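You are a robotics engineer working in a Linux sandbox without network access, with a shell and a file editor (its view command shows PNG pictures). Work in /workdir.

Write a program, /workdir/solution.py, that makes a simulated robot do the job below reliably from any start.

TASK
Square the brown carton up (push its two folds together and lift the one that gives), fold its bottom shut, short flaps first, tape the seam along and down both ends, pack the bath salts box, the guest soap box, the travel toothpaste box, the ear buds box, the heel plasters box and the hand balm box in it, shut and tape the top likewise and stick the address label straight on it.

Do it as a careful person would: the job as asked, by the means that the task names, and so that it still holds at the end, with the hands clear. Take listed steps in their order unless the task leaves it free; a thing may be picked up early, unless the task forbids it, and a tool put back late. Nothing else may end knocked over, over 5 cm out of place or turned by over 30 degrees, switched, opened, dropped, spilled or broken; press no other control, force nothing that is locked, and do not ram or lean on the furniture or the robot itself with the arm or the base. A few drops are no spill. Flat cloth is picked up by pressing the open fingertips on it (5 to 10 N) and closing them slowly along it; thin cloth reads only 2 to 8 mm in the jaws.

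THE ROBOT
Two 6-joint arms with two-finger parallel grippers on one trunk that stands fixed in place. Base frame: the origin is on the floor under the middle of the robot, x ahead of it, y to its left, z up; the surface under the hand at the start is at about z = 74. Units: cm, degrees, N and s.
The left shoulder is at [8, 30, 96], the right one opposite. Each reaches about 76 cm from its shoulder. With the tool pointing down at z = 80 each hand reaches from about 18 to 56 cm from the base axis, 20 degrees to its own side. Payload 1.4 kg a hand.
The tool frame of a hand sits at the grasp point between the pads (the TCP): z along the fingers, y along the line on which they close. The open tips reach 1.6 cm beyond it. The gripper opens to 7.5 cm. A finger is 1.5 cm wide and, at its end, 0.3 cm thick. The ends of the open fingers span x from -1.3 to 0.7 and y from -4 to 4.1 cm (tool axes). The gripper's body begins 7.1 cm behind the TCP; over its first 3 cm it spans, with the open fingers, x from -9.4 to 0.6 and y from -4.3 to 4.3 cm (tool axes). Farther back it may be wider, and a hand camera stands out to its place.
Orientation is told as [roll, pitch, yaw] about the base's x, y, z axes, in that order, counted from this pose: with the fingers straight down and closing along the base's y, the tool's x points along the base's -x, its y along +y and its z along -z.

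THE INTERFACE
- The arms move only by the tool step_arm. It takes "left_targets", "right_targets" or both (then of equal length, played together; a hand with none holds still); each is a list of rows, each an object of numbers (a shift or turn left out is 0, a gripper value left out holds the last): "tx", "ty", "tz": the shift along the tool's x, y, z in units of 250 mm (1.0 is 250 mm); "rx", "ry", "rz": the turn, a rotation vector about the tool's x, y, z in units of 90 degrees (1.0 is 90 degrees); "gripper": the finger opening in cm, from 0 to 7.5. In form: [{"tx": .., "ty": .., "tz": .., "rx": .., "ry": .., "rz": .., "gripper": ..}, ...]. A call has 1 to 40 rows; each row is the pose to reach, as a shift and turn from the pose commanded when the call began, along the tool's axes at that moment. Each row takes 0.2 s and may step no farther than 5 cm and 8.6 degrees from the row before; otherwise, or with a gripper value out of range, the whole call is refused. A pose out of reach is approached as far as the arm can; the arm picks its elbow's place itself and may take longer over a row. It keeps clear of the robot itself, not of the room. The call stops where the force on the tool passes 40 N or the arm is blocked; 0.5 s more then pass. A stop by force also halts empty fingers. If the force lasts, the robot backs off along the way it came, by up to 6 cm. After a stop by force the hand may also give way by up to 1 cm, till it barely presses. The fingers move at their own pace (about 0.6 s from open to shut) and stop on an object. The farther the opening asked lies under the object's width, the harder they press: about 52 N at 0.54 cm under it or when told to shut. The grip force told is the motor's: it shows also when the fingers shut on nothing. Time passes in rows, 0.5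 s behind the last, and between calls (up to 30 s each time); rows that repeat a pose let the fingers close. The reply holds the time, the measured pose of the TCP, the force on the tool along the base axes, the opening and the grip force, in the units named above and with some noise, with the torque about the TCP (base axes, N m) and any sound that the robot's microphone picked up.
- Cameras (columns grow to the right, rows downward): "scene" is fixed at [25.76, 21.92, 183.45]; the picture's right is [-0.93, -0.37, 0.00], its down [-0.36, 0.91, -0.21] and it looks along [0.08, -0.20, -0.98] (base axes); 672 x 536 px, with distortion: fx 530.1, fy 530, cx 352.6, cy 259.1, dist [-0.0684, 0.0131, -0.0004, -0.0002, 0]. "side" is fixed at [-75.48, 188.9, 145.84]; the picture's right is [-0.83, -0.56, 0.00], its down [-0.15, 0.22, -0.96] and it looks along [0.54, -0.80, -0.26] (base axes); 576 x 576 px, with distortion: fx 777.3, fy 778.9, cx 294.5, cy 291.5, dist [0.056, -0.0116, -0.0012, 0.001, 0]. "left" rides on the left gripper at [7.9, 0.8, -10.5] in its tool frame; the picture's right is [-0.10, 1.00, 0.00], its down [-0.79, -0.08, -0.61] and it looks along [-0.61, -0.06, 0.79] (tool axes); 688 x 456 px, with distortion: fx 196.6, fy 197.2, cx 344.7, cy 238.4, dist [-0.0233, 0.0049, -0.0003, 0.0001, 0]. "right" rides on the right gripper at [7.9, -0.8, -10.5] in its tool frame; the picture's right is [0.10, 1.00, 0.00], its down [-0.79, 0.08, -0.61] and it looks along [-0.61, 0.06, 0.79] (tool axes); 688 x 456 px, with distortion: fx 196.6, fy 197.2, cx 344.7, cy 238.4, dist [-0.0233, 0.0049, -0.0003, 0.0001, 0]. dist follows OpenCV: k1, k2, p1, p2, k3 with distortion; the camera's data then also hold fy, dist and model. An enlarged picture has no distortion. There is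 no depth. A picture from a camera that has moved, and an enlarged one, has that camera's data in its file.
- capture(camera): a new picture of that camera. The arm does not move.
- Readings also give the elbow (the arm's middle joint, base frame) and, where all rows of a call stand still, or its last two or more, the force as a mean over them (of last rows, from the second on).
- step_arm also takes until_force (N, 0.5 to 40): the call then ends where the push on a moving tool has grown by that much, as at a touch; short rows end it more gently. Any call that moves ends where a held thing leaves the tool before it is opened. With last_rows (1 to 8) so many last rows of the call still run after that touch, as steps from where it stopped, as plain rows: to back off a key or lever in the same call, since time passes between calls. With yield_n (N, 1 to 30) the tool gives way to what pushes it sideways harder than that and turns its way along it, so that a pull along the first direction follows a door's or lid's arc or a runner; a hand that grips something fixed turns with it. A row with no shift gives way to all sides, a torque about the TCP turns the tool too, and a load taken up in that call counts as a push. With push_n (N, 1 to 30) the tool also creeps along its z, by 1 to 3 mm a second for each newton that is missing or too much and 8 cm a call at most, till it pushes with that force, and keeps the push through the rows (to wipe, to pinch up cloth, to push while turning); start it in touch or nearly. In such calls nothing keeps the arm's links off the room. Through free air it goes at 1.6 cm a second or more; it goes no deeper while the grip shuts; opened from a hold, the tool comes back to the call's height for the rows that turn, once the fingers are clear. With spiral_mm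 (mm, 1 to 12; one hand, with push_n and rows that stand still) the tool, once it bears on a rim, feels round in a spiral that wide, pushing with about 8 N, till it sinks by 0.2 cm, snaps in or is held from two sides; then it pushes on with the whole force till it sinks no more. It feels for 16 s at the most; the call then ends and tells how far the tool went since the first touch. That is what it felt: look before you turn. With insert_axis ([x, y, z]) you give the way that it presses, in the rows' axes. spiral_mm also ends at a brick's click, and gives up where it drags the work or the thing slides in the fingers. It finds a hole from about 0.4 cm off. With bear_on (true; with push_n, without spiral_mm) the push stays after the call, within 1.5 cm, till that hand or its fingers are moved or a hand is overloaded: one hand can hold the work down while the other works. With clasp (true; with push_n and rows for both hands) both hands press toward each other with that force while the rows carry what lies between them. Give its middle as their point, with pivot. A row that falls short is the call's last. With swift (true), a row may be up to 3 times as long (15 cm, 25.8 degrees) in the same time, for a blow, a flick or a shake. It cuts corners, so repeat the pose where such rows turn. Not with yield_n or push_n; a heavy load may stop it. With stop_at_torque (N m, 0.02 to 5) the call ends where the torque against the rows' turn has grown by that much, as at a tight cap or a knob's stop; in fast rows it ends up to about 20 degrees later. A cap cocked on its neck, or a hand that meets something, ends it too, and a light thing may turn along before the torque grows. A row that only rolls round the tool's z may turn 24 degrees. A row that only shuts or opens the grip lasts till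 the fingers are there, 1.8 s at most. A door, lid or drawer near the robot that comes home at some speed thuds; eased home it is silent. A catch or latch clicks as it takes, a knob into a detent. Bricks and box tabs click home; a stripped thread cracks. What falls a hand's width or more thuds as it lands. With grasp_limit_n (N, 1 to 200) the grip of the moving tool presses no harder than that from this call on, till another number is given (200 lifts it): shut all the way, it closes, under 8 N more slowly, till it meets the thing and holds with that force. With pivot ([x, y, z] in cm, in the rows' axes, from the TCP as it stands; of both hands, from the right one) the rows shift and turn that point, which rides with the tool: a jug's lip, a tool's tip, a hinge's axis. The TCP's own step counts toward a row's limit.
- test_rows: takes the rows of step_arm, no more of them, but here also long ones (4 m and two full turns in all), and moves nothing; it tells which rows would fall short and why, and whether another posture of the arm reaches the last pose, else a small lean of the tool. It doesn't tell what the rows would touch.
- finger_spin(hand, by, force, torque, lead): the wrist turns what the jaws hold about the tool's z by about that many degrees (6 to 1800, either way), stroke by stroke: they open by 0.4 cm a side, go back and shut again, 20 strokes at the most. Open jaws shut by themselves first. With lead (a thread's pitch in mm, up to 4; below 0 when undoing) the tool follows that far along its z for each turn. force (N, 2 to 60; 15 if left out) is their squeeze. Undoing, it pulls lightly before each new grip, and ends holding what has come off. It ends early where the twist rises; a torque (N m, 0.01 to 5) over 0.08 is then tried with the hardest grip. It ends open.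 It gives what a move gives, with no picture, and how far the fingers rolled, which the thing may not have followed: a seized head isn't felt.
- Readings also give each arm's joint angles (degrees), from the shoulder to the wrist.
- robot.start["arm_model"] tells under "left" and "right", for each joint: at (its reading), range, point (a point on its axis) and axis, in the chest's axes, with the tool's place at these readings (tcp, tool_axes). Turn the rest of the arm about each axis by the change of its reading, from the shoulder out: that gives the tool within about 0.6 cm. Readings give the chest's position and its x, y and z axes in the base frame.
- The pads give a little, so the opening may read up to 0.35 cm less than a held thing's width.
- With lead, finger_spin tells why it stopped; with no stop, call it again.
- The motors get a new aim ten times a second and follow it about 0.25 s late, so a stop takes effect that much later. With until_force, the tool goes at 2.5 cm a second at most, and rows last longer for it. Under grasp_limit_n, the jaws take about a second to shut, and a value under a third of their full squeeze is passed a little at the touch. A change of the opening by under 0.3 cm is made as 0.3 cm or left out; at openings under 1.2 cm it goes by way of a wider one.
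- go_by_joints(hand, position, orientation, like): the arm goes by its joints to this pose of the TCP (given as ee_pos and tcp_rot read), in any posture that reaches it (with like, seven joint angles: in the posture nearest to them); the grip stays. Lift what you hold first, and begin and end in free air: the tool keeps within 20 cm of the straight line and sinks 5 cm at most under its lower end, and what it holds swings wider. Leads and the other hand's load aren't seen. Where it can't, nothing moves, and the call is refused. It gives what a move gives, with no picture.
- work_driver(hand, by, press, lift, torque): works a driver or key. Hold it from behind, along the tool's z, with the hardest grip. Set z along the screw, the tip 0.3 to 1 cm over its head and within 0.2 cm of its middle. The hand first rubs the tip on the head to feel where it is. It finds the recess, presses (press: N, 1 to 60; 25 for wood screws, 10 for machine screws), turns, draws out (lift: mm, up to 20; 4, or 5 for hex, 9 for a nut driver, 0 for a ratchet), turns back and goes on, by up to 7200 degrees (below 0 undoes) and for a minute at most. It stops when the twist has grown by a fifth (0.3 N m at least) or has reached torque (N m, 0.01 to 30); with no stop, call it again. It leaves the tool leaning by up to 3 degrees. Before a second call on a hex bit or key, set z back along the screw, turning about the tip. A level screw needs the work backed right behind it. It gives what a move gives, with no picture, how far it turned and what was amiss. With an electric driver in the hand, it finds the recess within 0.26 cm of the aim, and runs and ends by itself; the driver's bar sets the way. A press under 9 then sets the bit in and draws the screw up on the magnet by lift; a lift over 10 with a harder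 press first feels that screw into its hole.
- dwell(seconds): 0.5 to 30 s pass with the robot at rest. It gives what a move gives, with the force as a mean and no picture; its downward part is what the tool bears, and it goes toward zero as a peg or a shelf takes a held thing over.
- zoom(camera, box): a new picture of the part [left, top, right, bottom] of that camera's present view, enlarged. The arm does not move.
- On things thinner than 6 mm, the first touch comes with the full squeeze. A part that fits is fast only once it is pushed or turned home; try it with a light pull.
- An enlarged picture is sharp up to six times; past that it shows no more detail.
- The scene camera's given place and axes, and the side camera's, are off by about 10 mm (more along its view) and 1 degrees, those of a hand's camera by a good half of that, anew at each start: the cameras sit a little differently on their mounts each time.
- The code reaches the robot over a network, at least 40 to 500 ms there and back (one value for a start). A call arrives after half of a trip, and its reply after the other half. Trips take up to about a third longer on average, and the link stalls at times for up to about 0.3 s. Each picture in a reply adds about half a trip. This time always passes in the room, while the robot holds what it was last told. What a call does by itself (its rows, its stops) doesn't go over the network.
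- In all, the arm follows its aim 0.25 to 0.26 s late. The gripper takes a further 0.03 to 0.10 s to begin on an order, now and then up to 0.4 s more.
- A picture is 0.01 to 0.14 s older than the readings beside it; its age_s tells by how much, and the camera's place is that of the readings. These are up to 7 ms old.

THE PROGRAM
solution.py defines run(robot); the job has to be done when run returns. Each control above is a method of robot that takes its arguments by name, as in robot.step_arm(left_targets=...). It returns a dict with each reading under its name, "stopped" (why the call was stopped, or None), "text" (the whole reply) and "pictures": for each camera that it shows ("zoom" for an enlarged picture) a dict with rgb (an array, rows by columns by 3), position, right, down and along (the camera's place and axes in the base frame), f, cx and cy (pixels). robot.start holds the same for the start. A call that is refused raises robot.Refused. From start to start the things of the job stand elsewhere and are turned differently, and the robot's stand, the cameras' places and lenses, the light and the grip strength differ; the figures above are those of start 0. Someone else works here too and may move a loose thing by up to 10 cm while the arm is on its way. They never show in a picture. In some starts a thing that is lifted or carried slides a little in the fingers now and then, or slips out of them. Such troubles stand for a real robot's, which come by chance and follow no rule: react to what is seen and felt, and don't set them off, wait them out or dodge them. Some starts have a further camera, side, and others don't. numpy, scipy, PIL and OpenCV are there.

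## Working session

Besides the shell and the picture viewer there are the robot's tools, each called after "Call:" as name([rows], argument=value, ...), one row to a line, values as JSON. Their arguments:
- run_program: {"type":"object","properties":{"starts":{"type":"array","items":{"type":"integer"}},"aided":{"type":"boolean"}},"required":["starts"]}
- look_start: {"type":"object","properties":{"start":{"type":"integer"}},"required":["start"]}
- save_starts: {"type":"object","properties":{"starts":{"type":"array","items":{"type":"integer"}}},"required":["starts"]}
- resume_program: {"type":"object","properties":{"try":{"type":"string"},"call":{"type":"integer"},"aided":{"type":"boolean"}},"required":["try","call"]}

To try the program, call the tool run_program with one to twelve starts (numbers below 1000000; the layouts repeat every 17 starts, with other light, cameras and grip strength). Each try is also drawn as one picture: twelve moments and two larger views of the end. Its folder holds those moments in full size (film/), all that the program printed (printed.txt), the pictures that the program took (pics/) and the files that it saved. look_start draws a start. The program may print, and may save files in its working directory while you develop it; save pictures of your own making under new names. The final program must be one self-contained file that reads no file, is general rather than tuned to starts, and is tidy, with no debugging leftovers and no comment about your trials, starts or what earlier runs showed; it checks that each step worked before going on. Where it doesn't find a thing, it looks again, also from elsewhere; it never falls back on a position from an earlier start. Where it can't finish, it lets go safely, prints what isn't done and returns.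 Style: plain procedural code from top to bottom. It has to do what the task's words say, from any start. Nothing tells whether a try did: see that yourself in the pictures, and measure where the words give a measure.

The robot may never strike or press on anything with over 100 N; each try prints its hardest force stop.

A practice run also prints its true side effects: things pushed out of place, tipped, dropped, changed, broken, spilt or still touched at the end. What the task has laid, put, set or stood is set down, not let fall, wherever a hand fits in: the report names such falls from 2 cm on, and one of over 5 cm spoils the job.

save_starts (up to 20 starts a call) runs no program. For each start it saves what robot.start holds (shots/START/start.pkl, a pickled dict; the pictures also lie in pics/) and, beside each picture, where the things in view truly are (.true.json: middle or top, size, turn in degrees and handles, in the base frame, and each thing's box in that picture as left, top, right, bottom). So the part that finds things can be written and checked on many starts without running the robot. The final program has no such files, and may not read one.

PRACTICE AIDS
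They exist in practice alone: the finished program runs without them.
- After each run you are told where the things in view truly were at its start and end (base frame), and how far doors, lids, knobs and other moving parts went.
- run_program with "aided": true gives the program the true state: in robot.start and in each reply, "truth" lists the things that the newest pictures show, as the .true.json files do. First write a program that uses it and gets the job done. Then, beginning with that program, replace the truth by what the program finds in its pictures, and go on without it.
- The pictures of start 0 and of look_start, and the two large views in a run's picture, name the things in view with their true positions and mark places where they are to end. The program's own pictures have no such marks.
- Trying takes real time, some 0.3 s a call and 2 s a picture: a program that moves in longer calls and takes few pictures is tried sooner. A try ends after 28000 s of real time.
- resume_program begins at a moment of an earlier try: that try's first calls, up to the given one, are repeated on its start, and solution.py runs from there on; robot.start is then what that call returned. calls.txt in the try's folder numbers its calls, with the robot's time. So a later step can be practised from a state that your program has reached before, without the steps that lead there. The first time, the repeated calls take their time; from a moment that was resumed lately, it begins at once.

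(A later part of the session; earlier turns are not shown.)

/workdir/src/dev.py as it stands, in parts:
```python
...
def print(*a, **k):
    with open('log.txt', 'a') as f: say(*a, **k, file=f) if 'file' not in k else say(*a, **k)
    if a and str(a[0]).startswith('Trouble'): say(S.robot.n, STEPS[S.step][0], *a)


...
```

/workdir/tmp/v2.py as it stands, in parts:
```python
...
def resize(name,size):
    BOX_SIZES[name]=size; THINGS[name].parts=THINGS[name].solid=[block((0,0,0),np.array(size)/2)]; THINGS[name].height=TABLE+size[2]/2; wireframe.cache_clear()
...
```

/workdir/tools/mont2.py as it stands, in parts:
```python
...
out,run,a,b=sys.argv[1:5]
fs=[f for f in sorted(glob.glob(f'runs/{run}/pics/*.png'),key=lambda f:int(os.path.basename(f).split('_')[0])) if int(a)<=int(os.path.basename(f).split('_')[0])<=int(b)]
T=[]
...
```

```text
truly, at the start (base frame, cm): brown carton middle [48.7, 7.1, 74.2], turned -86.0 degrees; bath salts box middle [40.3, 48.9, 76.0], turned -84.0 degrees; brown carton inside top [44.2, 6.7, 81.8], turned -86.0 degrees; guest soap box middle [49.9, 40.6, 75.5], turned 144.0 degrees; travel toothpaste box middle [69.3, 14.7, 75.4], turned -65.0 degrees; ear buds box middle [69.6, -2.4, 75.9], turned -159.0 degrees; heel plasters box middle [45.1, 27.2, 75.2], turned 50.0 degrees; hand balm box middle [56.5, -26.3, 76.0], turned 57.0 degrees; address label middle [61.7, 40.8, 81.5], turned -101.0 degrees; brown carton back bottom flap middle [40.9, -8.5, 75.1], turned to 0.0 degrees (shut 90.0, open 0.0); brown carton right bottom flap middle [41.5, -12.0, 74.4], turned to -0.0 degrees (shut 90.0, open 0.0); brown carton front bottom flap middle [39.8, 6.4, 74.2], turned to 0.0 degrees (shut 90.0, open 0.0); brown carton left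 bottom flap middle [40.0, 10.0, 74.8], turned to 0.0 degrees (shut 90.0, open 0.0); brown carton back wall middle [49.7, -7.9, 75.1], turned to 178.0 degrees (shut 90.0, open 0.0); brown carton right wall middle [50.0, -11.4, 74.4], turned to 2.0 degrees (shut 90.0, open 0.0); brown carton left wall middle [48.4, 10.6, 74.8], turned to 2.0 degrees (shut 90.0, open 0.0)
truly, at the end (base frame, cm): brown carton middle [52.5, -1.3, 79.2], turned -28.0 degrees; bath salts box middle [49.1, -5.0, 76.6], turned -34.0 degrees; brown carton inside top [48.9, -8.0, 74.8], turned -28.0 degrees; guest soap box middle [53.9, -13.5, 76.2], turned 149.0 degrees; travel toothpaste box middle [43.2, -9.1, 76.2], turned 153.0 degrees; ear buds box middle [49.7, -6.1, 80.4], turned -120.0 degrees; heel plasters box middle [56.9, -8.3, 75.9], turned -29.0 degrees; hand balm box middle [46.8, -12.1, 79.3], turned 151.0 degrees; address label middle [50.4, -5.0, 84.5], turned -118.0 degrees; red tape gun middle [51.8, -39.9, 76.9], turned -9.0 degrees; brown carton back wall middle [45.7, -15.0, 79.2], turned to 91.8 degrees (shut 90.0, open 0.0); brown carton back top flap middle [47.5, -11.7, 84.3], turned to 90.2 degrees (shut 90.0, open 0.0); brown carton right top flap middle [55.5, -11.7, 83.9], turned to 90.0 degrees (shut 90.0, open 0.0); brown carton left top flap middle [42.6, -4.6, 83.9], turned to 90.0 degrees (shut 90.0, open 0.0); label feeder middle [64.2, 40.3, 77.7], turned -101.0 degrees; brown carton back bottom flap middle [47.5, -11.7, 74.2], turned to 90.0 degrees (shut 90.0, open 0.0)
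truly, parts that move: brown carton back bottom flap turns from 90 (shut) to 0 (open) degrees: 0 at the start, -10.8 to 90.3 on the way, 90 at the end; brown carton right bottom flap turns from 90 (shut) to 0 (open) degrees: -0 at the start, -0 to 148.6 on the way, 89.7 at the end; brown carton front bottom flap turns from 90 (shut) to 0 (open) degrees: 0 at the start, -1.5 to 90.3 on the way, 90 at the end; brown carton left bottom flap turns from 90 (shut) to 0 (open) degrees: 0 at the start, -0.7 to 144.2 on the way, 89.7 at the end; brown carton back wall turns from 90 (shut) to 0 (open) degrees: 178 at the start, 51.2 to 178 on the way, 91.8 at the end; brown carton right wall turns from 90 (shut) to 0 (open) degrees: 2 at the start, 2 to 128.8 on the way, 88.2 at the end; brown carton left wall turns from 90 (shut) to 0 (open) degrees: 2 at the start, 2 to 128.8 on the way, 88.2 at the end; brown carton left top flap turns from 90 (shut) to 0 (open) degrees: 0 at the start, 0 to 131.2 on the way, 90 at the end
The parcel is packed, taped and labelled.

start 257: the program ran to its end; ended at 2740 s after 1060 calls; force stops 0; side effects: none; picture: runs/154_start257/film.png
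truly, at the start (base frame, cm): brown carton middle [49.2, -9.2, 74.2], turned -91.0 degrees; bath salts box middle [39.9, 29.5, 76.0], turned -13.0 degrees; brown carton inside top [44.8, -9.1, 81.8], turned -91.0 degrees; guest soap box middle [36.9, 13.5, 75.5], turned 115.0 degrees; travel toothpaste box middle [67.2, 0.0, 75.4], turned -96.0 degrees; ear buds box middle [66.8, -37.4, 75.9], turned 73.0 degrees; heel plasters box middle [55.6, 15.0, 75.2], turned -94.0 degrees; hand balm box middle [42.9, -38.8, 76.0], turned 71.0 degrees; address label middle [64.7, 18.4, 81.5], turned -80.0 degrees; brown carton back bottom flap middle [40.1, -24.0, 75.1], turned to 0.0 degrees (shut 90.0, open 0.0); brown carton left bottom flap middle [40.8, -5.6, 74.8], turned to 0.0 degrees (shut 90.0, open 0.0); brown carton front bottom flap middle [40.3, -9.1, 74.2], turned to 0.0 degrees (shut 90.0, open 0.0); brown carton right bottom flap middle [40.5, -27.6, 74.4], turned to -0.0 degrees (shut 90.0, open 0.0); brown carton back wall middle [49.0, -24.2, 75.1], turned to 178.0 degrees (shut 90.0, open 0.0); brown carton left wall middle [49.3, -5.7, 74.8], turned to 2.0 degrees (shut 90.0, open 0.0); brown carton left top flap middle [57.8, -5.8, 74.8], turned to 0.0 degrees (shut 90.0, open 0.0)
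truly, at the end (base frame, cm): brown carton middle [52.1, -1.3, 79.2], turned -29.0 degrees; bath salts box middle [48.6, -5.0, 76.6], turned 147.0 degrees; brown carton inside top [48.4, -8.0, 74.8], turned -29.0 degrees; guest soap box middle [53.2, -13.6, 76.2], turned 146.0 degrees; travel toothpaste box middle [42.9, -8.9, 76.1], turned -29.0 degrees; ear buds box middle [49.1, -6.2, 80.4], turned -121.0 degrees; heel plasters box middle [56.5, -8.1, 75.9], turned -29.0 degrees; hand balm box middle [45.8, -12.4, 79.6], turned 152.0 degrees; address label middle [50.3, -4.9, 84.5], turned -119.0 degrees; brown carton back wall middle [45.1, -15.0, 79.2], turned to 92.0 degrees (shut 90.0, open 0.0); brown carton back top flap middle [46.9, -11.7, 84.3], turned to 90.3 degrees (shut 90.0, open 0.0); brown carton right top flap middle [55.0, -11.8, 83.9], turned to 90.0 degrees (shut 90.0, open 0.0); red tape gun middle [49.9, -56.1, 76.9], turned -19.0 degrees; brown carton left top flap middle [42.2, -4.5, 83.9], turned to 90.0 degrees (shut 90.0, open 0.0); brown carton back bottom flap middle [46.9, -11.7, 74.2], turned to 90.0 degrees (shut 90.0, open 0.0); brown carton right wall middle [58.4, -13.5, 79.2], turned to 88.0 degrees (shut 90.0, open 0.0)
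truly, parts that move: brown carton back bottom flap turns from 90 (shut) to 0 (open) degrees: 0 at the start, -11.3 to 90.4 on the way, 90 at the end; brown carton left bottom flap turns from 90 (shut) to 0 (open) degrees: 0 at the start, 0 to 152.7 on the way, 89.7 at the end; brown carton front bottom flap turns from 90 (shut) to 0 (open) degrees: 0 at the start, -0.5 to 90.4 on the way, 90 at the end; brown carton right bottom flap turns from 90 (shut) to 0 (open) degrees: -0 at the start, -0 to 150.8 on the way, 89.7 at the end; brown carton back wall turns from 90 (shut) to 0 (open) degrees: 178 at the start, 47.6 to 178 on the way, 92 at the end; brown carton left wall turns from 90 (shut) to 0 (open) degrees: 2 at the start, 2 to 132.4 on the way, 88 at the end; brown carton left top flap turns from 90 (shut) to 0 (open) degrees: 0 at the start, 0 to 131.2 on the way, 90 at the end; brown carton front top flap turns from 90 (shut) to 0 (open) degrees: 0 at the start, -1.5 to 90.3 on the way, 90.3 at the end
The parcel is packed, taped and labelled.

start 258: the program ran to its end; ended at 2214 s after 932 calls; force stops 0; side effects: none; picture: runs/154_start258/film.png
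truly, at the start (base frame, cm): brown carton middle [43.6, 1.1, 74.2], turned -86.0 degrees; bath salts box middle [46.0, 23.7, 76.0], turned 5.0 degrees; brown carton inside top [39.2, 0.8, 81.8], turned -86.0 degrees; guest soap box middle [47.3, 33.7, 75.5], turned 4.0 degrees; travel toothpaste box middle [63.1, 9.1, 75.4], turned -94.0 degrees; ear buds box middle [66.1, -11.2, 75.9], turned 135.0 degrees; heel plasters box middle [33.7, 30.7, 75.2], turned 24.0 degrees; hand balm box middle [33.7, -32.5, 76.0], turned 17.0 degrees; address label middle [58.7, 35.6, 81.5], turned -112.0 degrees; brown carton front bottom flap middle [34.8, 0.6, 74.2], turned to 0.0 degrees (shut 90.0, open 0.0); brown carton left bottom flap middle [34.9, 4.1, 74.8], turned to 0.0 degrees (shut 90.0, open 0.0); brown carton back bottom flap middle [35.7, -14.4, 75.1], turned to 0.0 degrees (shut 90.0, open 0.0); brown carton left wall middle [43.4, 4.6, 74.8], turned to 2.0 degrees (shut 90.0, open 0.0); brown carton back wall middle [44.6, -13.8, 75.1], turned to 178.0 degrees (shut 90.0, open 0.0); brown carton left top flap middle [51.9, 5.2, 74.8], turned to 0.0 degrees (shut 90.0, open 0.0); brown carton front top flap middle [52.5, 1.7, 74.2], turned to 0.0 degrees (shut 90.0, open 0.0)
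truly, at the end (base frame, cm): brown carton middle [52.3, -1.7, 79.2], turned -29.0 degrees; bath salts box middle [49.4, -5.2, 76.6], turned 154.0 degrees; brown carton inside top [48.6, -8.4, 74.8], turned -29.0 degrees; guest soap box middle [53.1, -13.6, 76.2], turned -28.0 degrees; travel toothpaste box middle [43.2, -9.2, 76.1], turned 152.0 degrees; ear buds box middle [49.2, -6.9, 80.4], turned -122.0 degrees; heel plasters box middle [56.9, -8.5, 75.9], turned -27.0 degrees; hand balm box middle [46.2, -12.6, 79.6], turned 151.0 degrees; address label middle [50.3, -5.1, 84.5], turned -118.0 degrees; brown carton back wall middle [45.5, -15.4, 79.2], turned to 92.4 degrees (shut 90.0, open 0.0); brown carton back top flap middle [47.3, -12.1, 84.3], turned to 90.3 degrees (shut 90.0, open 0.0); red tape gun middle [56.2, -36.1, 76.9], turned 6.0 degrees; label feeder middle [61.1, 34.6, 77.7], turned -112.0 degrees; brown carton right top flap middle [55.3, -12.2, 83.9], turned to 90.0 degrees (shut 90.0, open 0.0); brown carton left top flap middle [42.5, -4.9, 83.9], turned to 90.0 degrees (shut 90.0, open 0.0); brown carton back bottom flap middle [47.3, -12.1, 74.2], turned to 90.0 degrees (shut 90.0, open 0.0)
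truly, parts that move: brown carton front bottom flap turns from 90 (shut) to 0 (open) degrees: 0 at the start, -1.2 to 90.4 on the way, 90 at the end; brown carton left bottom flap turns from 90 (shut) to 0 (open) degrees: 0 at the start, -0.3 to 152.5 on the way, 89.7 at the end; brown carton back bottom flap turns from 90 (shut) to 0 (open) degrees: 0 at the start, -11.2 to 90.4 on the way, 90 at the end; brown carton left wall turns from 90 (shut) to 0 (open) degrees: 2 at the start, 2 to 135 on the way, 87.6 at the end; brown carton back wall turns from 90 (shut) to 0 (open) degrees: 178 at the start, 45 to 178 on the way, 92.4 at the end; brown carton left top flap turns from 90 (shut) to 0 (open) degrees: 0 at the start, 0 to 144.7 on the way, 90 at the end; brown carton front top flap turns from 90 (shut) to 0 (open) degrees: 0 at the start, -2.1 to 90.3 on the way, 90.3 at the end; brown carton back top flap turns from 90 (shut) to 0 (open) degrees: 0 at the start, -3.9 to 90.3 on the way, 90.3 at the end
The parcel is packed, taped and labelled.

start 259: the program ran to its end; ended at 2344 s after 1019 calls; force stops 0; side effects: none; picture: runs/154_start259/film.png
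truly, at the start (base frame, cm): brown carton middle [41.7, 0.3, 74.2], turned -63.0 degrees; bath salts box middle [36.9, 39.8, 76.0], turned -112.0 degrees; brown carton inside top [37.7, -1.7, 81.8], turned -63.0 degrees; guest soap box middle [38.3, 29.3, 75.5], turned 3.0 degrees; travel toothpaste box middle [63.6, 15.8, 75.4], turned 111.0 degrees; ear buds box middle [60.9, -27.8, 75.9], turned -164.0 degrees; heel plasters box middle [52.5, 19.9, 75.2], turned 0.0 degrees; hand balm box middle [34.5, -29.7, 76.0], turned -136.0 degrees; address label middle [60.7, 33.7, 81.5], turned -106.0 degrees; brown carton front bottom flap middle [33.7, -3.7, 74.2], turned to 0.0 degrees (shut 90.0, open 0.0); brown carton left bottom flap middle [32.5, -0.3, 74.8], turned to 0.0 degrees (shut 90.0, open 0.0); brown carton back bottom flap middle [40.5, -17.1, 75.1], turned to 0.0 degrees (shut 90.0, open 0.0); brown carton left wall middle [40.1, 3.5, 74.8], turned to 2.0 degrees (shut 90.0, open 0.0); brown carton back wall middle [48.4, -13.1, 75.1], turned to 178.0 degrees (shut 90.0, open 0.0); brown carton left top flap middle [47.7, 7.3, 74.8], turned to 0.0 degrees (shut 90.0, open 0.0); brown carton front top flap middle [49.6, 4.3, 74.2], turned to 0.0 degrees (shut 90.0, open 0.0)
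truly, at the end (base frame, cm): brown carton middle [52.3, -0.7, 79.2], turned -27.0 degrees; bath salts box middle [49.1, -4.3, 76.6], turned -32.0 degrees; brown carton inside top [48.8, -7.5, 74.8], turned -27.0 degrees; guest soap box middle [54.0, -12.7, 76.2], turned -32.0 degrees; travel toothpaste box middle [43.8, -8.3, 76.1], turned -27.0 degrees; ear buds box middle [49.8, -5.9, 80.4], turned -120.0 degrees; heel plasters box middle [57.0, -7.4, 75.9], turned -28.0 degrees; hand balm box middle [46.6, -11.9, 79.6], turned 153.0 degrees; address label middle [50.7, -4.3, 84.5], turned -117.0 degrees; red tape gun middle [50.2, -44.5, 76.9], turned 0.0 degrees; brown carton back wall middle [45.8, -14.6, 79.2], turned to 92.6 degrees (shut 90.0, open 0.0); brown carton back top flap middle [47.6, -11.2, 84.3], turned to 90.2 degrees (shut 90.0, open 0.0); brown carton right top flap middle [55.6, -11.2, 83.9], turned to 90.0 degrees (shut 90.0, open 0.0); label feeder middle [63.2, 33.0, 77.7], turned -106.0 degrees; brown carton left top flap middle [42.6, -4.1, 83.9], turned to 90.0 degrees (shut 90.0, open 0.0); brown carton back bottom flap middle [47.6, -11.2, 74.2], turned to 90.0 degrees (shut 90.0, open 0.0)
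truly, parts that move: brown carton front bottom flap turns from 90 (shut) to 0 (open) degrees: 0 at the start, -1.4 to 90.4 on the way, 90 at the end; brown carton left bottom flap turns from 90 (shut) to 0 (open) degrees: 0 at the start, 0 to 152.4 on the way, 89.7 at the end; brown carton back bottom flap turns from 90 (shut) to 0 (open) degrees: 0 at the start, -10.7 to 90.4 on the way, 90 at the end; brown carton left wall turns from 90 (shut) to 0 (open) degrees: 2 at the start, 2 to 135 on the way, 87.4 at the end; brown carton back wall turns from 90 (shut) to 0 (open) degrees: 178 at the start, 45 to 178 on the way, 92.6 at the end; brown carton left top flap turns from 90 (shut) to 0 (open) degrees: 0 at the start, 0 to 131.2 on the way, 90 at the end; brown carton front top flap turns from 90 (shut) to 0 (open) degrees: 0 at the start, -1.4 to 90.3 on the way, 90.3 at the end; brown carton back top flap turns from 90 (shut) to 0 (open) degrees: 0 at the start, -4 to 90.3 on the way, 90.2 at the end
Trouble: the fingers missed the travel toothpaste box
The parcel is packed, taped and labelled.

start 260: the program ran to its end; ended at 2354 s after 1012 calls; force stops 0; side effects: none; picture: runs/154_start260/film.png
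truly, at the start (base frame, cm): brown carton middle [50.3, 3.5, 74.2], turned -90.0 degrees; bath salts box middle [52.3, 31.6, 76.0], turned -140.0 degrees; brown carton inside top [45.8, 3.5, 81.8], turned -90.0 degrees; guest soap box middle [43.6, 20.6, 75.5], turned 149.0 degrees; travel toothpaste box middle [70.2, 3.2, 75.4], turned -93.0 degrees; ear buds box middle [60.4, -30.4, 75.9], turned 28.0 degrees; heel plasters box middle [54.5, 46.1, 75.2], turned -149.0 degrees; hand balm box middle [46.7, -31.2, 76.0], turned -75.0 degrees; address label middle [69.8, 25.5, 81.5], turned -74.0 degrees; brown carton back bottom flap middle [41.3, -11.5, 75.1], turned to 0.0 degrees (shut 90.0, open 0.0); brown carton right bottom flap middle [41.7, -15.0, 74.4], turned to -0.0 degrees (shut 90.0, open 0.0); brown carton front bottom flap middle [41.4, 3.5, 74.2], turned to 0.0 degrees (shut 90.0, open 0.0); brown carton back wall middle [50.2, -11.5, 75.1], turned to 178.0 degrees (shut 90.0, open 0.0); brown carton right wall middle [50.2, -15.0, 74.4], turned to 2.0 degrees (shut 90.0, open 0.0); brown carton left bottom flap middle [41.8, 7.0, 74.8], turned to 0.0 degrees (shut 90.0, open 0.0); brown carton left wall middle [50.3, 7.0, 74.8], turned to 2.0 degrees (shut 90.0, open 0.0)
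truly, at the end (base frame, cm): brown carton middle [52.4, -1.5, 79.2], turned -28.0 degrees; bath salts box middle [49.5, -5.1, 76.6], turned -26.0 degrees; brown carton inside top [48.8, -8.3, 74.8], turned -28.0 degrees; guest soap box middle [53.1, -13.3, 76.2], turned 153.0 degrees; travel toothpaste box middle [43.4, -9.1, 76.1], turned 152.0 degrees; ear buds box middle [49.5, -6.5, 80.4], turned 59.0 degrees; heel plasters box middle [57.1, -8.2, 75.9], turned 154.0 degrees; hand balm box middle [46.1, -12.6, 79.6], turned 152.0 degrees; address label middle [50.6, -5.2, 84.5], turned -118.0 degrees; red tape gun middle [50.9, -45.4, 76.9], turned 5.0 degrees; brown carton back wall middle [45.7, -15.3, 79.2], turned to 92.4 degrees (shut 90.0, open 0.0); brown carton back top flap middle [47.5, -11.9, 84.3], turned to 90.2 degrees (shut 90.0, open 0.0); brown carton right top flap middle [55.5, -12.0, 83.9], turned to 90.0 degrees (shut 90.0, open 0.0); brown carton left top flap middle [42.6, -4.8, 83.9], turned to 90.0 degrees (shut 90.0, open 0.0); brown carton back bottom flap middle [47.5, -11.9, 74.2], turned to 90.0 degrees (shut 90.0, open 0.0); brown carton front top flap middle [50.6, -4.9, 84.3], turned to 90.3 degrees (shut 90.0, open 0.0)
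truly, parts that move: brown carton back bottom flap turns from 90 (shut) to 0 (open) degrees: 0 at the start, -11.5 to 90.4 on the way, 90 at the end; brown carton right bottom flap turns from 90 (shut) to 0 (open) degrees: -0 at the start, -0 to 150.9 on the way, 89.7 at the end; brown carton front bottom flap turns from 90 (shut) to 0 (open) degrees: 0 at the start, -1 to 90.3 on the way, 90 at the end; brown carton back wall turns from 90 (shut) to 0 (open) degrees: 178 at the start, 45.7 to 178 on the way, 92.4 at the end; brown carton right wall turns from 90 (shut) to 0 (open) degrees: 2 at the start, 2 to 134.3 on the way, 87.6 at the end; brown carton left bottom flap turns from 90 (shut) to 0 (open) degrees: 0 at the start, 0 to 142.7 on the way, 89.7 at the end; brown carton left wall turns from 90 (shut) to 0 (open) degrees: 2 at the start, 2 to 134.3 on the way, 87.6 at the end; brown carton left top flap turns from 90 (shut) to 0 (open) degrees: 0 at the start, 0 to 143.1 on the way, 90 at the end
Trouble: the guest soap box has moved
The parcel is packed, taped and labelled.

start 261: the program ran to its end; ended at 2664 s after 1058 calls; force stops 0; side effects: none; picture: runs/154_start261/film.png
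truly, at the start (base frame, cm): brown carton middle [50.0, -4.4, 74.2], turned -92.0 degrees; bath salts box middle [39.8, 28.4, 76.0], turned 125.0 degrees; brown carton inside top [45.6, -4.2, 81.8], turned -92.0 degrees; guest soap box middle [41.3, 15.3, 75.5], turned 130.0 degrees; travel toothpaste box middle [68.9, 14.8, 75.4], turned 177.0 degrees; ear buds box middle [71.3, -19.7, 75.9], turned 28.0 degrees; heel plasters box middle [56.3, 19.3, 75.2], turned -32.0 degrees; hand balm box middle [47.2, -37.6, 76.0], turned 87.0 degrees; address label middle [67.0, 29.2, 81.5], turned -86.0 degrees; brown carton back bottom flap middle [40.6, -19.0, 75.1], turned to 0.0 degrees (shut 90.0, open 0.0); brown carton right bottom flap middle [40.9, -22.6, 74.4], turned to -0.0 degrees (shut 90.0, open 0.0); brown carton front bottom flap middle [41.2, -4.1, 74.2], turned to 0.0 degrees (shut 90.0, open 0.0); brown carton left bottom flap middle [41.7, -0.6, 74.8], turned to 0.0 degrees (shut 90.0, open 0.0); brown carton back wall middle [49.5, -19.4, 75.1], turned to 178.0 degrees (shut 90.0, open 0.0); brown carton left wall middle [50.2, -0.9, 74.8], turned to 2.0 degrees (shut 90.0, open 0.0); brown carton back top flap middle [58.4, -19.7, 75.1], turned to 0.0 degrees (shut 90.0, open 0.0)
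truly, at the end (base frame, cm): brown carton middle [52.3, -1.1, 79.2], turned -27.0 degrees; bath salts box middle [48.8, -5.0, 76.6], turned -29.0 degrees; brown carton inside top [48.9, -7.9, 74.8], turned -27.0 degrees; guest soap box middle [54.0, -13.1, 76.2], turned 148.0 degrees; travel toothpaste box middle [43.3, -8.9, 76.1], turned -28.0 degrees; ear buds box middle [49.5, -6.3, 80.4], turned 58.0 degrees; heel plasters box middle [56.9, -8.0, 75.9], turned -29.0 degrees; hand balm box middle [46.5, -12.3, 79.6], turned 153.0 degrees; address label middle [50.6, -4.5, 84.5], turned -117.0 degrees; brown carton back wall middle [45.8, -15.0, 79.2], turned to 91.9 degrees (shut 90.0, open 0.0); brown carton back top flap middle [47.5, -11.6, 84.3], turned to 90.2 degrees (shut 90.0, open 0.0); red tape gun middle [51.9, -50.1, 76.9], turned -5.0 degrees; brown carton right top flap middle [55.6, -11.5, 83.9], turned to 90.0 degrees (shut 90.0, open 0.0); brown carton left top flap middle [42.5, -4.6, 83.9], turned to 90.0 degrees (shut 90.0, open 0.0); brown carton back bottom flap middle [47.5, -11.6, 74.2], turned to 90.0 degrees (shut 90.0, open 0.0); brown carton front top flap middle [50.6, -4.5, 84.3], turned to 90.3 degrees (shut 90.0, open 0.0)
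truly, parts that move: brown carton back bottom flap turns from 90 (shut) to 0 (open) degrees: 0 at the start, -11 to 90.4 on the way, 90 at the end; brown carton right bottom flap turns from 90 (shut) to 0 (open) degrees: -0 at the start, -0 to 150.2 on the way, 89.7 at the end; brown carton front bottom flap turns from 90 (shut) to 0 (open) degrees: 0 at the start, -1.1 to 90.4 on the way, 90 at the end; brown carton left bottom flap turns from 90 (shut) to 0 (open) degrees: 0 at the start, -0.2 to 152 on the way, 89.7 at the end; brown carton back wall turns from 90 (shut) to 0 (open) degrees: 178 at the start, 47.5 to 178 on the way, 91.9 at the end; brown carton left wall turns from 90 (shut) to 0 (open) degrees: 2 at the start, 2 to 132.5 on the way, 88.1 at the end; brown carton back top flap turns from 90 (shut) to 0 (open) degrees: 0 at the start, -2.7 to 90.3 on the way, 90.2 at the end; brown carton left top flap turns from 90 (shut) to 0 (open) degrees: 0 at the start, 0 to 131.1 on the way, 90 at the end
Trouble: the hand balm box has moved
The parcel is packed, taped and labelled.
```

```bash
cd /workdir && cmp solution.py tmp/final_154.py && cmp solution.py runs/154_start261/solution.py && echo same; cat tools/proof.py; python3 tools/proof.py tmp/proof154a.png runs/154_start{248,249,250,251,254,255}; python3 tools/proof.py tmp/proof154b.png runs/154_start{256,257,258,259,260,261}
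```

```text
same
import sys,glob,json,re,os,cv2,numpy as np
def pics(d):
    out=[]
    for f in glob.glob(d+'/pics/*.json'):
        n=int(os.path.basename(f).split('_')[0]); j=json.load(open(f))
        if n>0: out.append((n,f[:-5]+'.png',j))
    return sorted(out,key=lambda t:t[0])
def tile(f,w=200,h=200):
    im=cv2.imread(f); s=min(w/im.shape[1],h/im.shape[0]); im=cv2.resize(im,None,fx=s,fy=s,interpolation=cv2.INTER_AREA)
    out=np.zeros((h,w,3),np.uint8); out[:im.shape[0],:im.shape[1]]=im[:h,:w]; return out
rows=[]
for d in sys.argv[2:]:
    calls=[l.split() for l in open(d+'/calls.txt') if l.split()[0].isdigit()]
    shots=[k for k,c in enumerate(calls) if c[-1] in('zoom','capture')]
    P=pics(d); assert len(P)==len(shots),(len(P),len(shots))
    scene=lambda i:P[i][2]['position'][2]>150 and abs(P[i][2]['along'][2])>0.6
    ends=[i for i,k in enumerate(shots) if calls[k-1][-1]=='dwell' and calls[k][-1]=='zoom' and calls[k+1][-1]=='step_arm' and k>200 and not scene(i) and np.linalg.norm(np.array(P[i][2]['position'][:2])-(49,-8))<40]
    print(d,[(shots[i],np.round(P[i][2]['position']).tolist()) for i in ends])
    ends=ends[:2]+ends[-2:]
    before=lambda i:next(j for j in range(i,0,-1) if scene(j))
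    long_rests=[k for k,c in enumerate(calls) if c[-1]=='dwell' and float(c[1])-float(calls[k-1][1])>19.5 and k>shots[ends[1]]]
    first=next(i for i,k in enumerate(shots) if k>long_rests[0]-58)
    full=next(j for j in range(first-6,len(P)) if scene(j))
    sc=[j for j in range(ends[3],len(P)) if scene(j)]
    sel=[before(ends[0]),ends[0],ends[1],full,before(ends[2]),ends[2],ends[3],sc[-5]]
    row=np.hstack([tile(P[i][1]) for i in sel]); cv2.putText(row,d[-3:],(2,16),0,0.6,(0,255,255),2); rows.append(row)
cv2.imwrite(sys.argv[1],np.vstack(rows))
runs/154_start248 [(421, [24.0, 1.0, 91.0]), (427, [60.0, -27.0, 101.0]), (942, [18.0, 7.0, 95.0]), (948, [55.0, -25.0, 89.0])]
runs/154_start249 [(409, [25.0, 7.0, 91.0]), (414, [62.0, -28.0, 105.0]), (907, [26.0, 7.0, 86.0]), (912, [61.0, -28.0, 97.0])]
runs/154_start250 [(433, [28.0, 3.0, 89.0]), (439, [64.0, -28.0, 103.0]), (919, [27.0, 8.0, 85.0]), (924, [62.0, -28.0, 96.0])]
runs/154_start251 [(416, [27.0, 2.0, 90.0]), (422, [63.0, -26.0, 103.0]), (940, [27.0, 6.0, 86.0]), (945, [61.0, -27.0, 95.0])]
runs/154_start254 [(391, [22.0, 3.0, 94.0]), (396, [61.0, -30.0, 102.0]), (874, [25.0, 3.0, 86.0]), (879, [61.0, -39.0, 99.0])]
runs/154_start255 [(398, [26.0, -0.0, 90.0]), (404, [57.0, -28.0, 96.0]), (945, [26.0, 6.0, 87.0]), (950, [61.0, -28.0, 94.0])]
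runs/154_start256 [(417, [26.0, 1.0, 90.0]), (423, [62.0, -27.0, 104.0]), (930, [26.0, 6.0, 87.0]), (935, [61.0, -29.0, 96.0])]
runs/154_start257 [(475, [24.0, 6.0, 94.0]), (480, [62.0, -27.0, 103.0]), (997, [26.0, 6.0, 86.0]), (1002, [60.0, -29.0, 95.0])]
runs/154_start258 [(396, [25.0, 6.0, 92.0]), (401, [63.0, -28.0, 105.0]), (869, [25.0, 6.0, 87.0]), (874, [62.0, -29.0, 97.0])]
runs/154_start259 [(430, [27.0, 1.0, 90.0]), (437, [64.0, -27.0, 101.0]), (956, [26.0, 6.0, 86.0]), (961, [62.0, -28.0, 93.0])]
runs/154_start260 [(444, [27.0, 1.0, 90.0]), (450, [63.0, -26.0, 102.0]), (950, [26.0, 6.0, 86.0]), (955, [62.0, -27.0, 94.0])]
runs/154_start261 [(484, [25.0, 7.0, 91.0]), (489, [62.0, -27.0, 102.0]), (996, [25.0, 6.0, 86.0]), (1001, [61.0, -28.0, 94.0])]
```

View /workdir/tmp/proof154a.png

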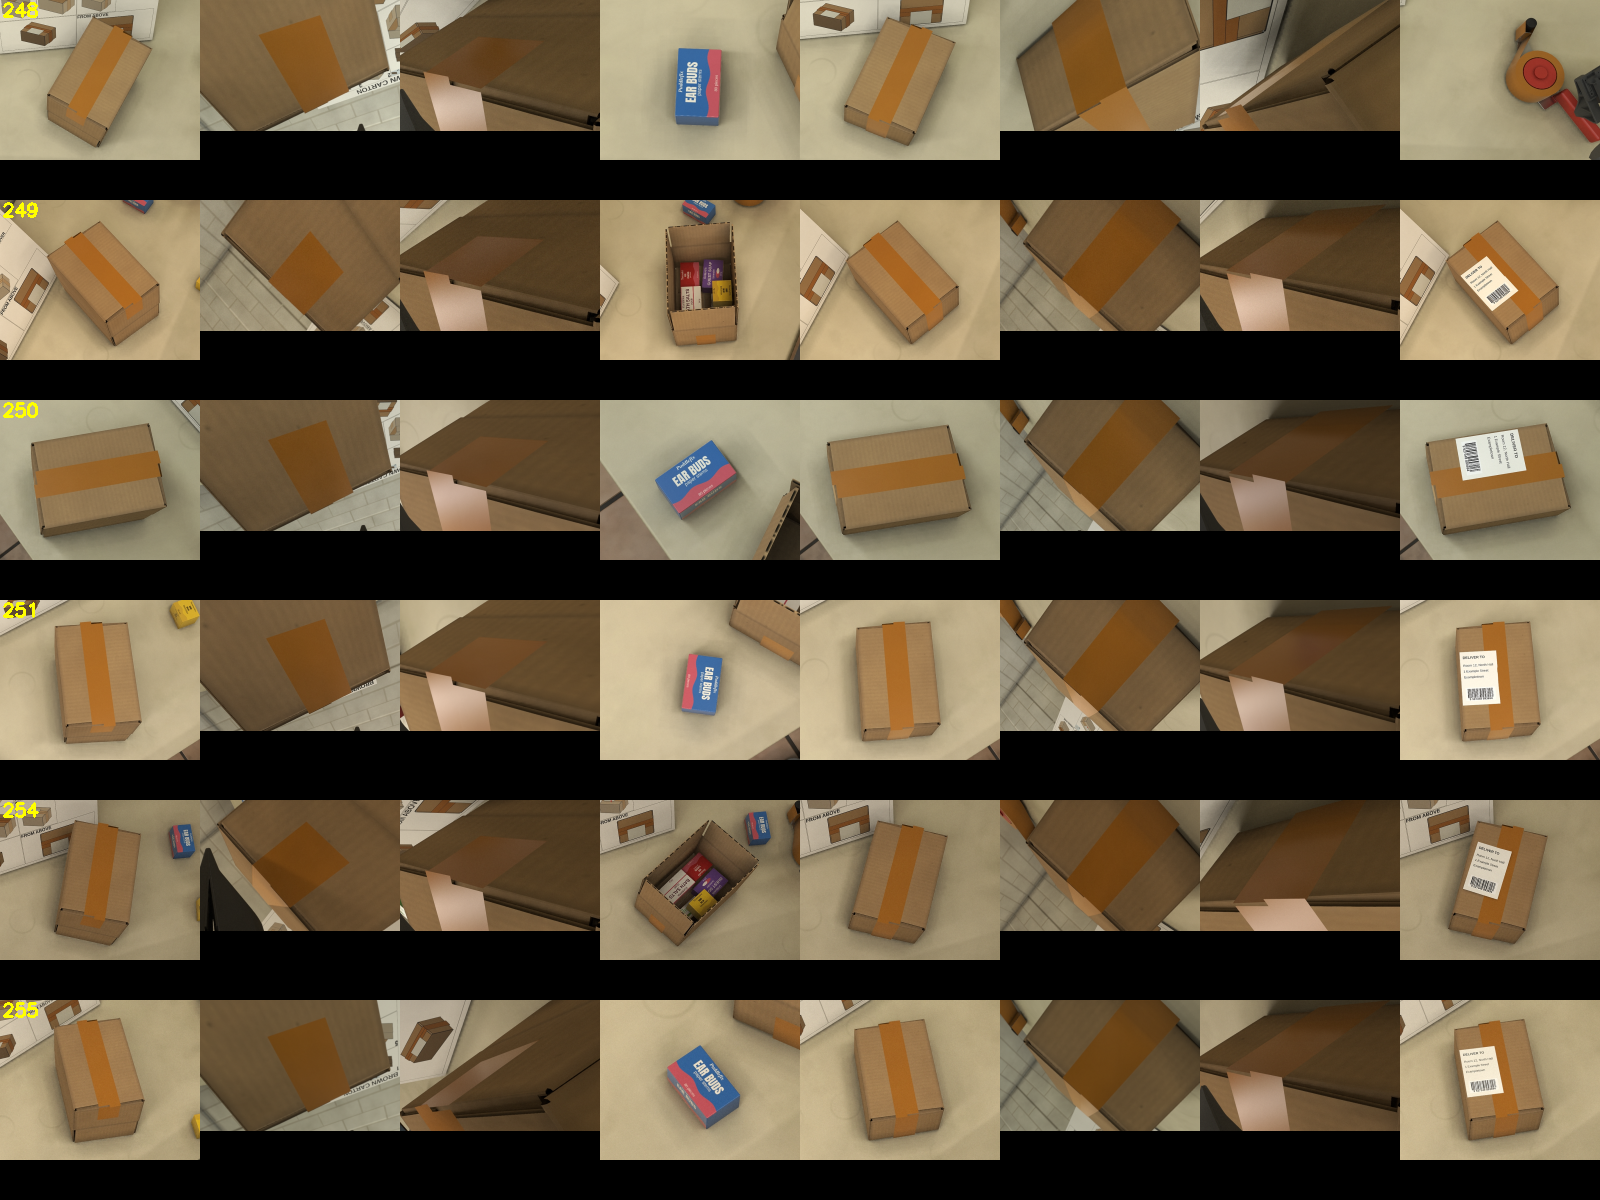

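View /workdir/tmp/proof154b.png

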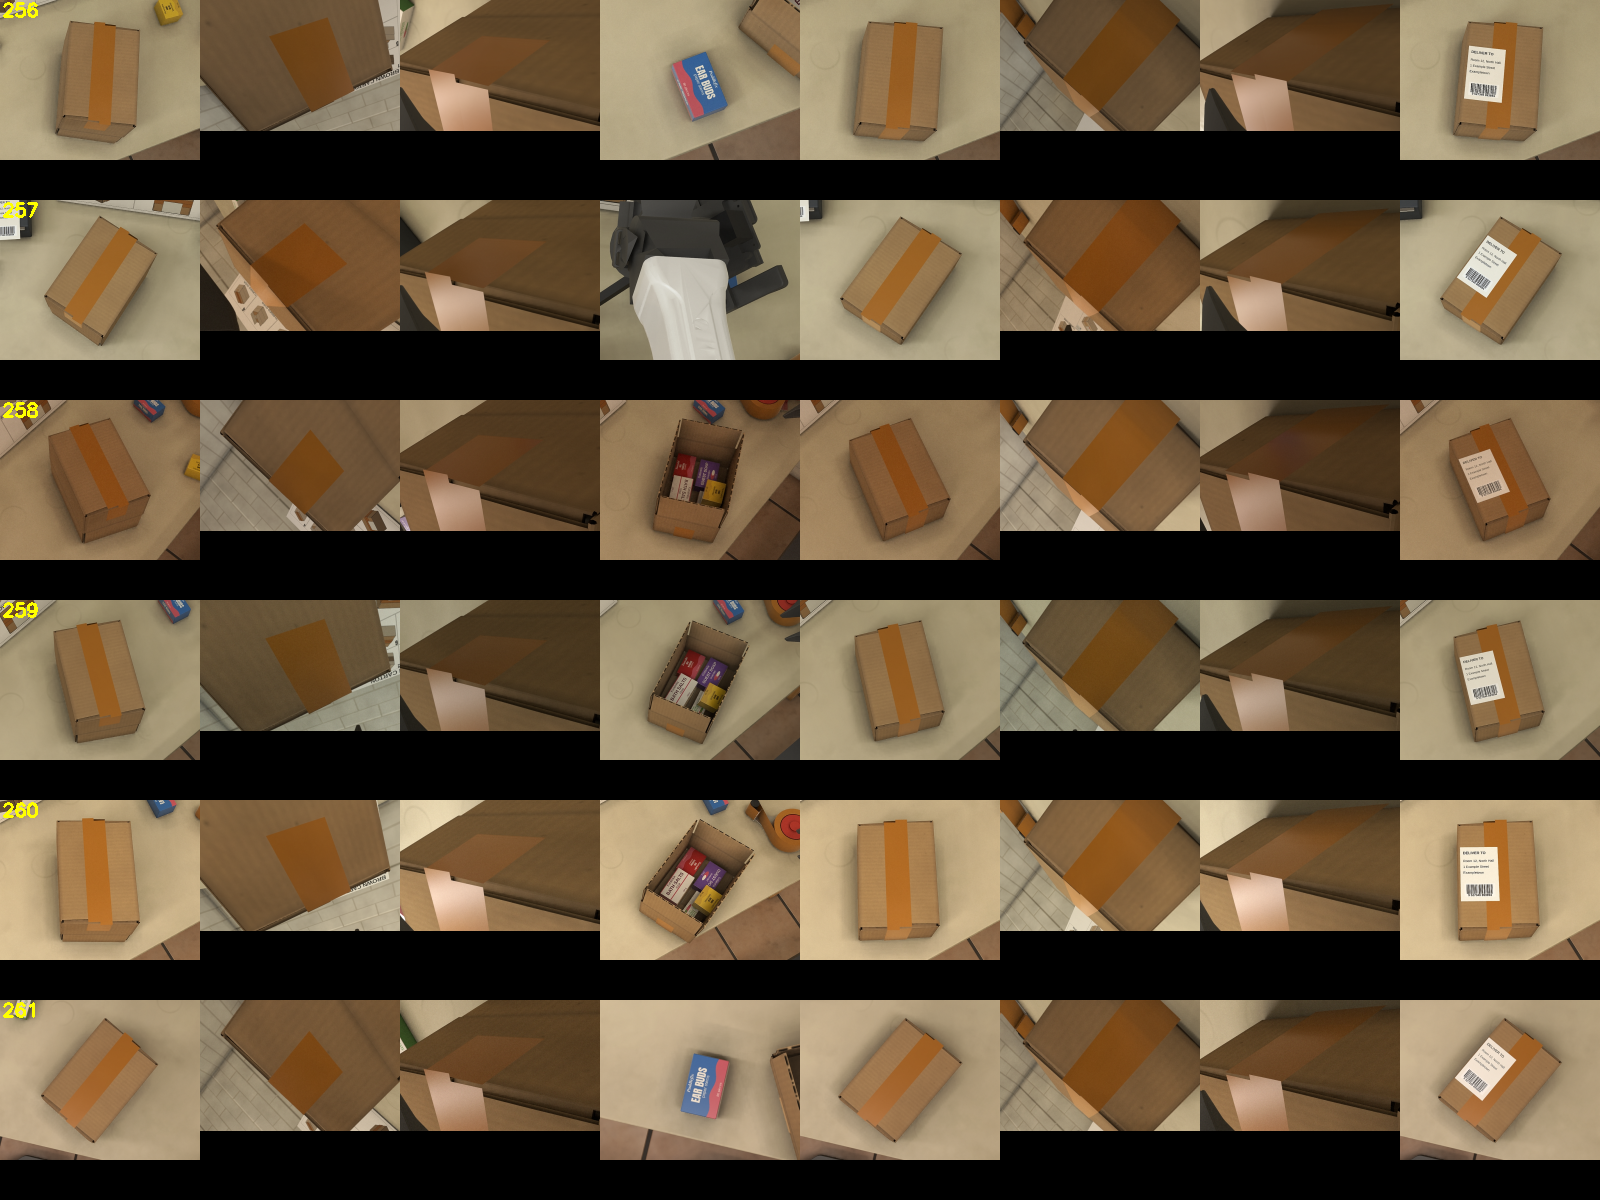

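```bash
cd /workdir && python3 - <<'E'
import glob,os,json,cv2,numpy as np
def load(d):
    calls=[l.split() for l in open(d+'/calls.txt') if l.split()[0].isdigit()]
    P=sorted([f for f in glob.glob(d+'/pics/*.png') if not os.path.basename(f).startswith('000')],key=lambda f:int(os.path.basename(f).split('_')[0]))
    shots=[k for k,c in enumerate(calls) if c[-1] in('zoom','capture')]
    return calls,dict(zip(shots,P))
def tile(f,t,w=400,h=310):
    im=cv2.imread(f); s=min(w/im.shape[1],h/im.shape[0]); im=cv2.resize(im,None,fx=s,fy=s,interpolation=cv2.INTER_AREA)
    o=np.zeros((h,w,3),np.uint8); o[:min(h,im.shape[0]),:min(w,im.shape[1])]=im[:h,:w]; cv2.putText(o,t,(3,16),0,0.55,(0,255,255),2); return o
c,p=load('runs/154_start248')
ks=[k for k in p if k>=948]
print([(k,os.path.basename(p[k]),np.round(json.load(open(p[k][:-4]+'.json'))['position']).tolist()) for k in ks])
T=[tile(p[k],f'248/{k}',266,200) for k in ks][:30]
while len(T)%6: T.append(T[0]*0)
cv2.imwrite('tmp/c248.png',np.vstack([np.hstack(T[i:i+6]) for i in range(0,len(T),6)]))
print(p[948])
c,p=load('runs/154_start251')
print([(k,c[k][1],round(float(c[k][1])-float(c[k-1][1]),1),c[k+1][-1]) for k in range(80,len(c)-1) if c[k][-1]=='dwell'])
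E
```

```text
[(948, '1010_zoom.png', [55.0, -25.0, 89.0]), (951, '1013_zoom.png', [8.0, 4.0, 180.0]), (952, '1014_zoom.png', [34.0, 38.0, 112.0]), (956, '1018_zoom.png', [8.0, 4.0, 180.0]), (957, '1019_zoom.png', [22.0, 28.0, 84.0]), (962, '1024_zoom.png', [8.0, 4.0, 180.0]), (982, '1045_zoom.png', [8.0, 4.0, 180.0]), (983, '1046_zoom.png', [34.0, 39.0, 112.0]), (984, '1047_zoom.png', [37.0, -39.0, 112.0]), (985, '1048_zoom.png', [8.0, 4.0, 180.0]), (986, '1049_zoom.png', [8.0, 4.0, 180.0]), (987, '1050_zoom.png', [37.0, -39.0, 112.0]), (991, '1054_zoom.png', [8.0, 4.0, 180.0]), (992, '1055_zoom.png', [30.0, -67.0, 90.0]), (1003, '1066_zoom.png', [8.0, 4.0, 180.0]), (1004, '1067_zoom.png', [34.0, 39.0, 112.0]), (1005, '1068_zoom.png', [37.0, -39.0, 112.0]), (1006, '1069_scene.png', [8.0, 4.0, 180.0]), (1007, '1070_left.png', [34.0, 39.0, 112.0]), (1008, '1071_right.png', [37.0, -39.0, 112.0]), (1011, '1074_left.png', [9.0, 49.0, 106.0]), (1012, '1075_scene.png', [8.0, 4.0, 180.0]), (1014, '1077_right.png', [11.0, -46.0, 106.0]), (1015, '1078_scene.png', [8.0, 4.0, 180.0])]
runs/154_start248/pics/1010_zoom.png
[(176, '400.3', 3.5, 'step_arm'), (284, '659.2', 20.6, 'step_arm'), (329, '759.2', 15.6, 'step_arm'), (415, '970.8', 1.0, 'zoom'), (421, '992.0', 1.1, 'zoom'), (617, '1439.0', 1.6, 'step_arm'), (775, '1777.7', 20.5, 'step_arm'), (853, '1937.7', 15.6, 'step_arm'), (939, '2147.0', 1.1, 'zoom'), (944, '2165.8', 1.0, 'zoom')]
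```

View /workdir/tmp/c248.png

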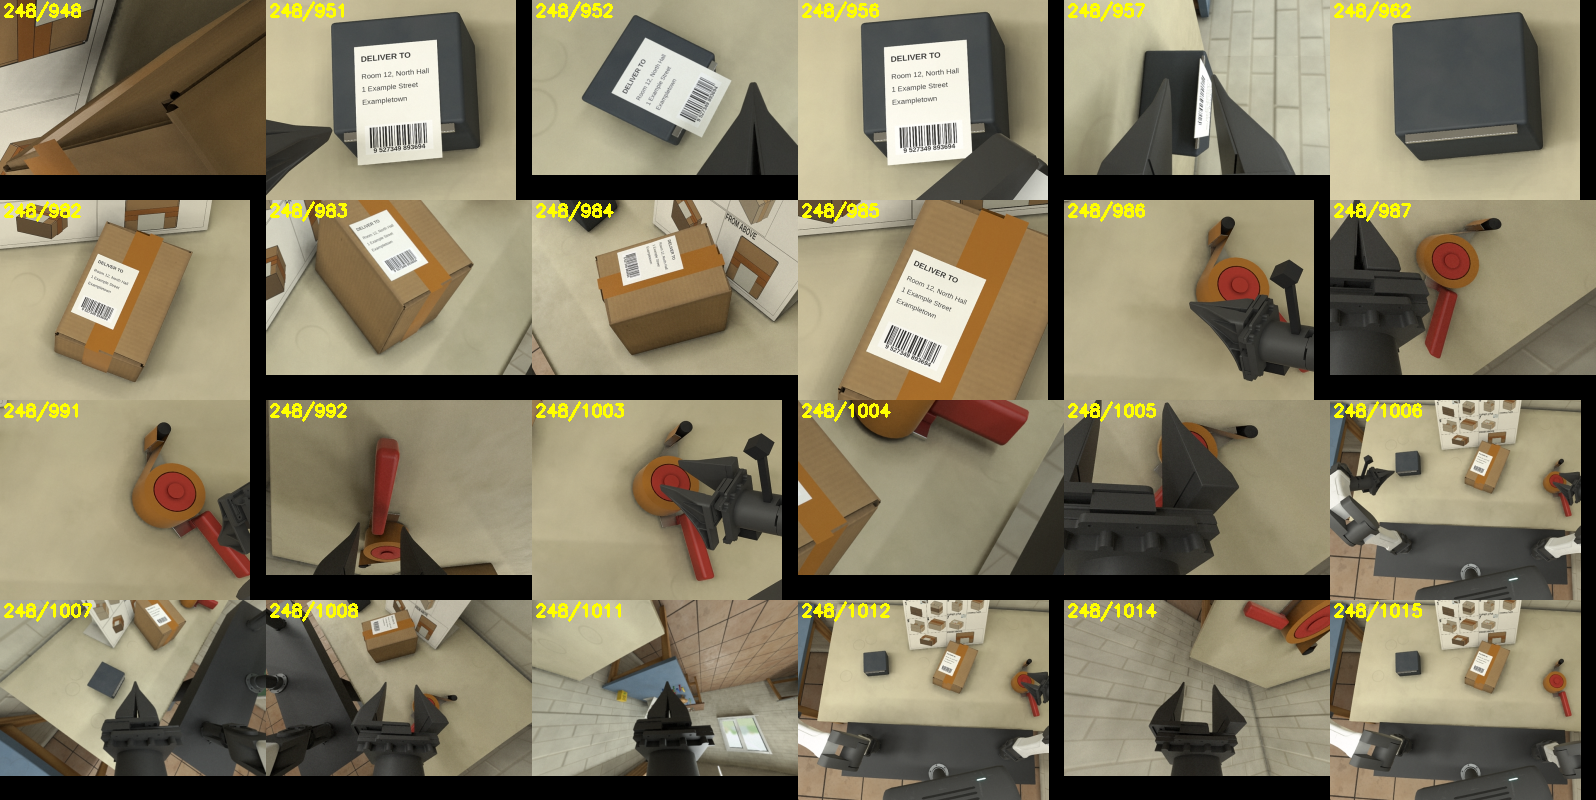

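```bash
cd /workdir && python3 - <<'E'
import glob,os,json,cv2,numpy as np
def load(d):
    calls=[l.split() for l in open(d+'/calls.txt') if l.split()[0].isdigit()]
    P=sorted([f for f in glob.glob(d+'/pics/*.png') if not os.path.basename(f).startswith('000')],key=lambda f:int(os.path.basename(f).split('_')[0]))
    shots=[k for k,c in enumerate(calls) if c[-1] in('zoom','capture')]
    return calls,dict(zip(shots,P))
def tile(f,t,w,h,g=1):
    im=cv2.imread(f); s=min(w/im.shape[1],h/im.shape[0]); im=cv2.resize(im,None,fx=s,fy=s,interpolation=cv2.INTER_AREA); im=np.clip(im*float(g),0,255).astype(np.uint8)
    o=np.zeros((h,w,3),np.uint8); o[:min(h,im.shape[0]),:min(w,im.shape[1])]=im[:h,:w]; cv2.putText(o,t,(3,16),0,0.55,(0,255,255),2); return o
c,p=load('runs/154_start251'); rows=[]
for m in (176,617):
    print([(k,c[k][1],c[k][-1]) for k in range(m-9,m+8)])
    ks=[k for k in p if k<m][-3:]+[k for k in p if k>m][:9]
    T=[tile(p[k],f'251/{k}',266,200) for k in ks]; rows+=[np.hstack(T[:6]),np.hstack(T[6:])]
rows.append(np.hstack([tile('runs/154_start248/pics/1010_zoom.png','248 far end',798,520,1.8),tile('runs/154_start248/pics/1046_zoom.png','248 near end',798,520)]))
cv2.imwrite('tmp/c251.png',np.vstack(rows))
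E
grep -n "open(\|pickle\|dbg\|truth\|np.load\|imread\|imwrite" solution.py; grep -n "^import\|^from" solution.py; python3 tools/unused.py solution.py
```

```text
[(167, '386.8', 'step_arm'), (168, '388.4', 'step_arm'), (169, '389.6', 'step_arm'), (170, '390.7', 'step_arm'), (171, '392.1', 'step_arm'), (172, '393.2', 'step_arm'), (173, '394.4', 'step_arm'), (174, '395.6', 'step_arm'), (175, '396.8', 'step_arm'), (176, '400.3', 'dwell'), (177, '405.1', 'step_arm'), (178, '409.7', 'step_arm'), (179, '416.1', 'step_arm'), (180, '419.7', 'step_arm'), (181, '419.7', 'zoom'), (182, '419.9', 'zoom'), (183, '419.9', 'zoom')]
[(608, '1419.3', 'zoom'), (609, '1419.4', 'zoom'), (610, '1422.7', 'step_arm'), (611, '1427.7', 'step_arm'), (612, '1427.8', 'zoom'), (613, '1429.6', 'step_arm'), (614, '1433.2', 'step_arm'), (615, '1434.6', 'step_arm'), (616, '1437.4', 'step_arm'), (617, '1439.0', 'dwell'), (618, '1440.5', 'step_arm'), (619, '1441.3', 'step_arm'), (620, '1447.1', 'step_arm'), (621, '1447.9', 'go_by_joints'), (622, '1447.9', 'zoom'), (623, '1448.1', 'zoom'), (624, '1448.2', 'zoom')]
1921:def pry_open(roll, tilt, strength):
1957:            pry_open(*style)
1:import functools
2:import itertools
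3:import math
4:import re
5:from types import SimpleNamespace
7:import cv2
8:import numpy as np
9:from scipy import ndimage
10:from scipy.spatial.transform import Rotation
unused []
twice []
imports unused []
long lines 0 140
```

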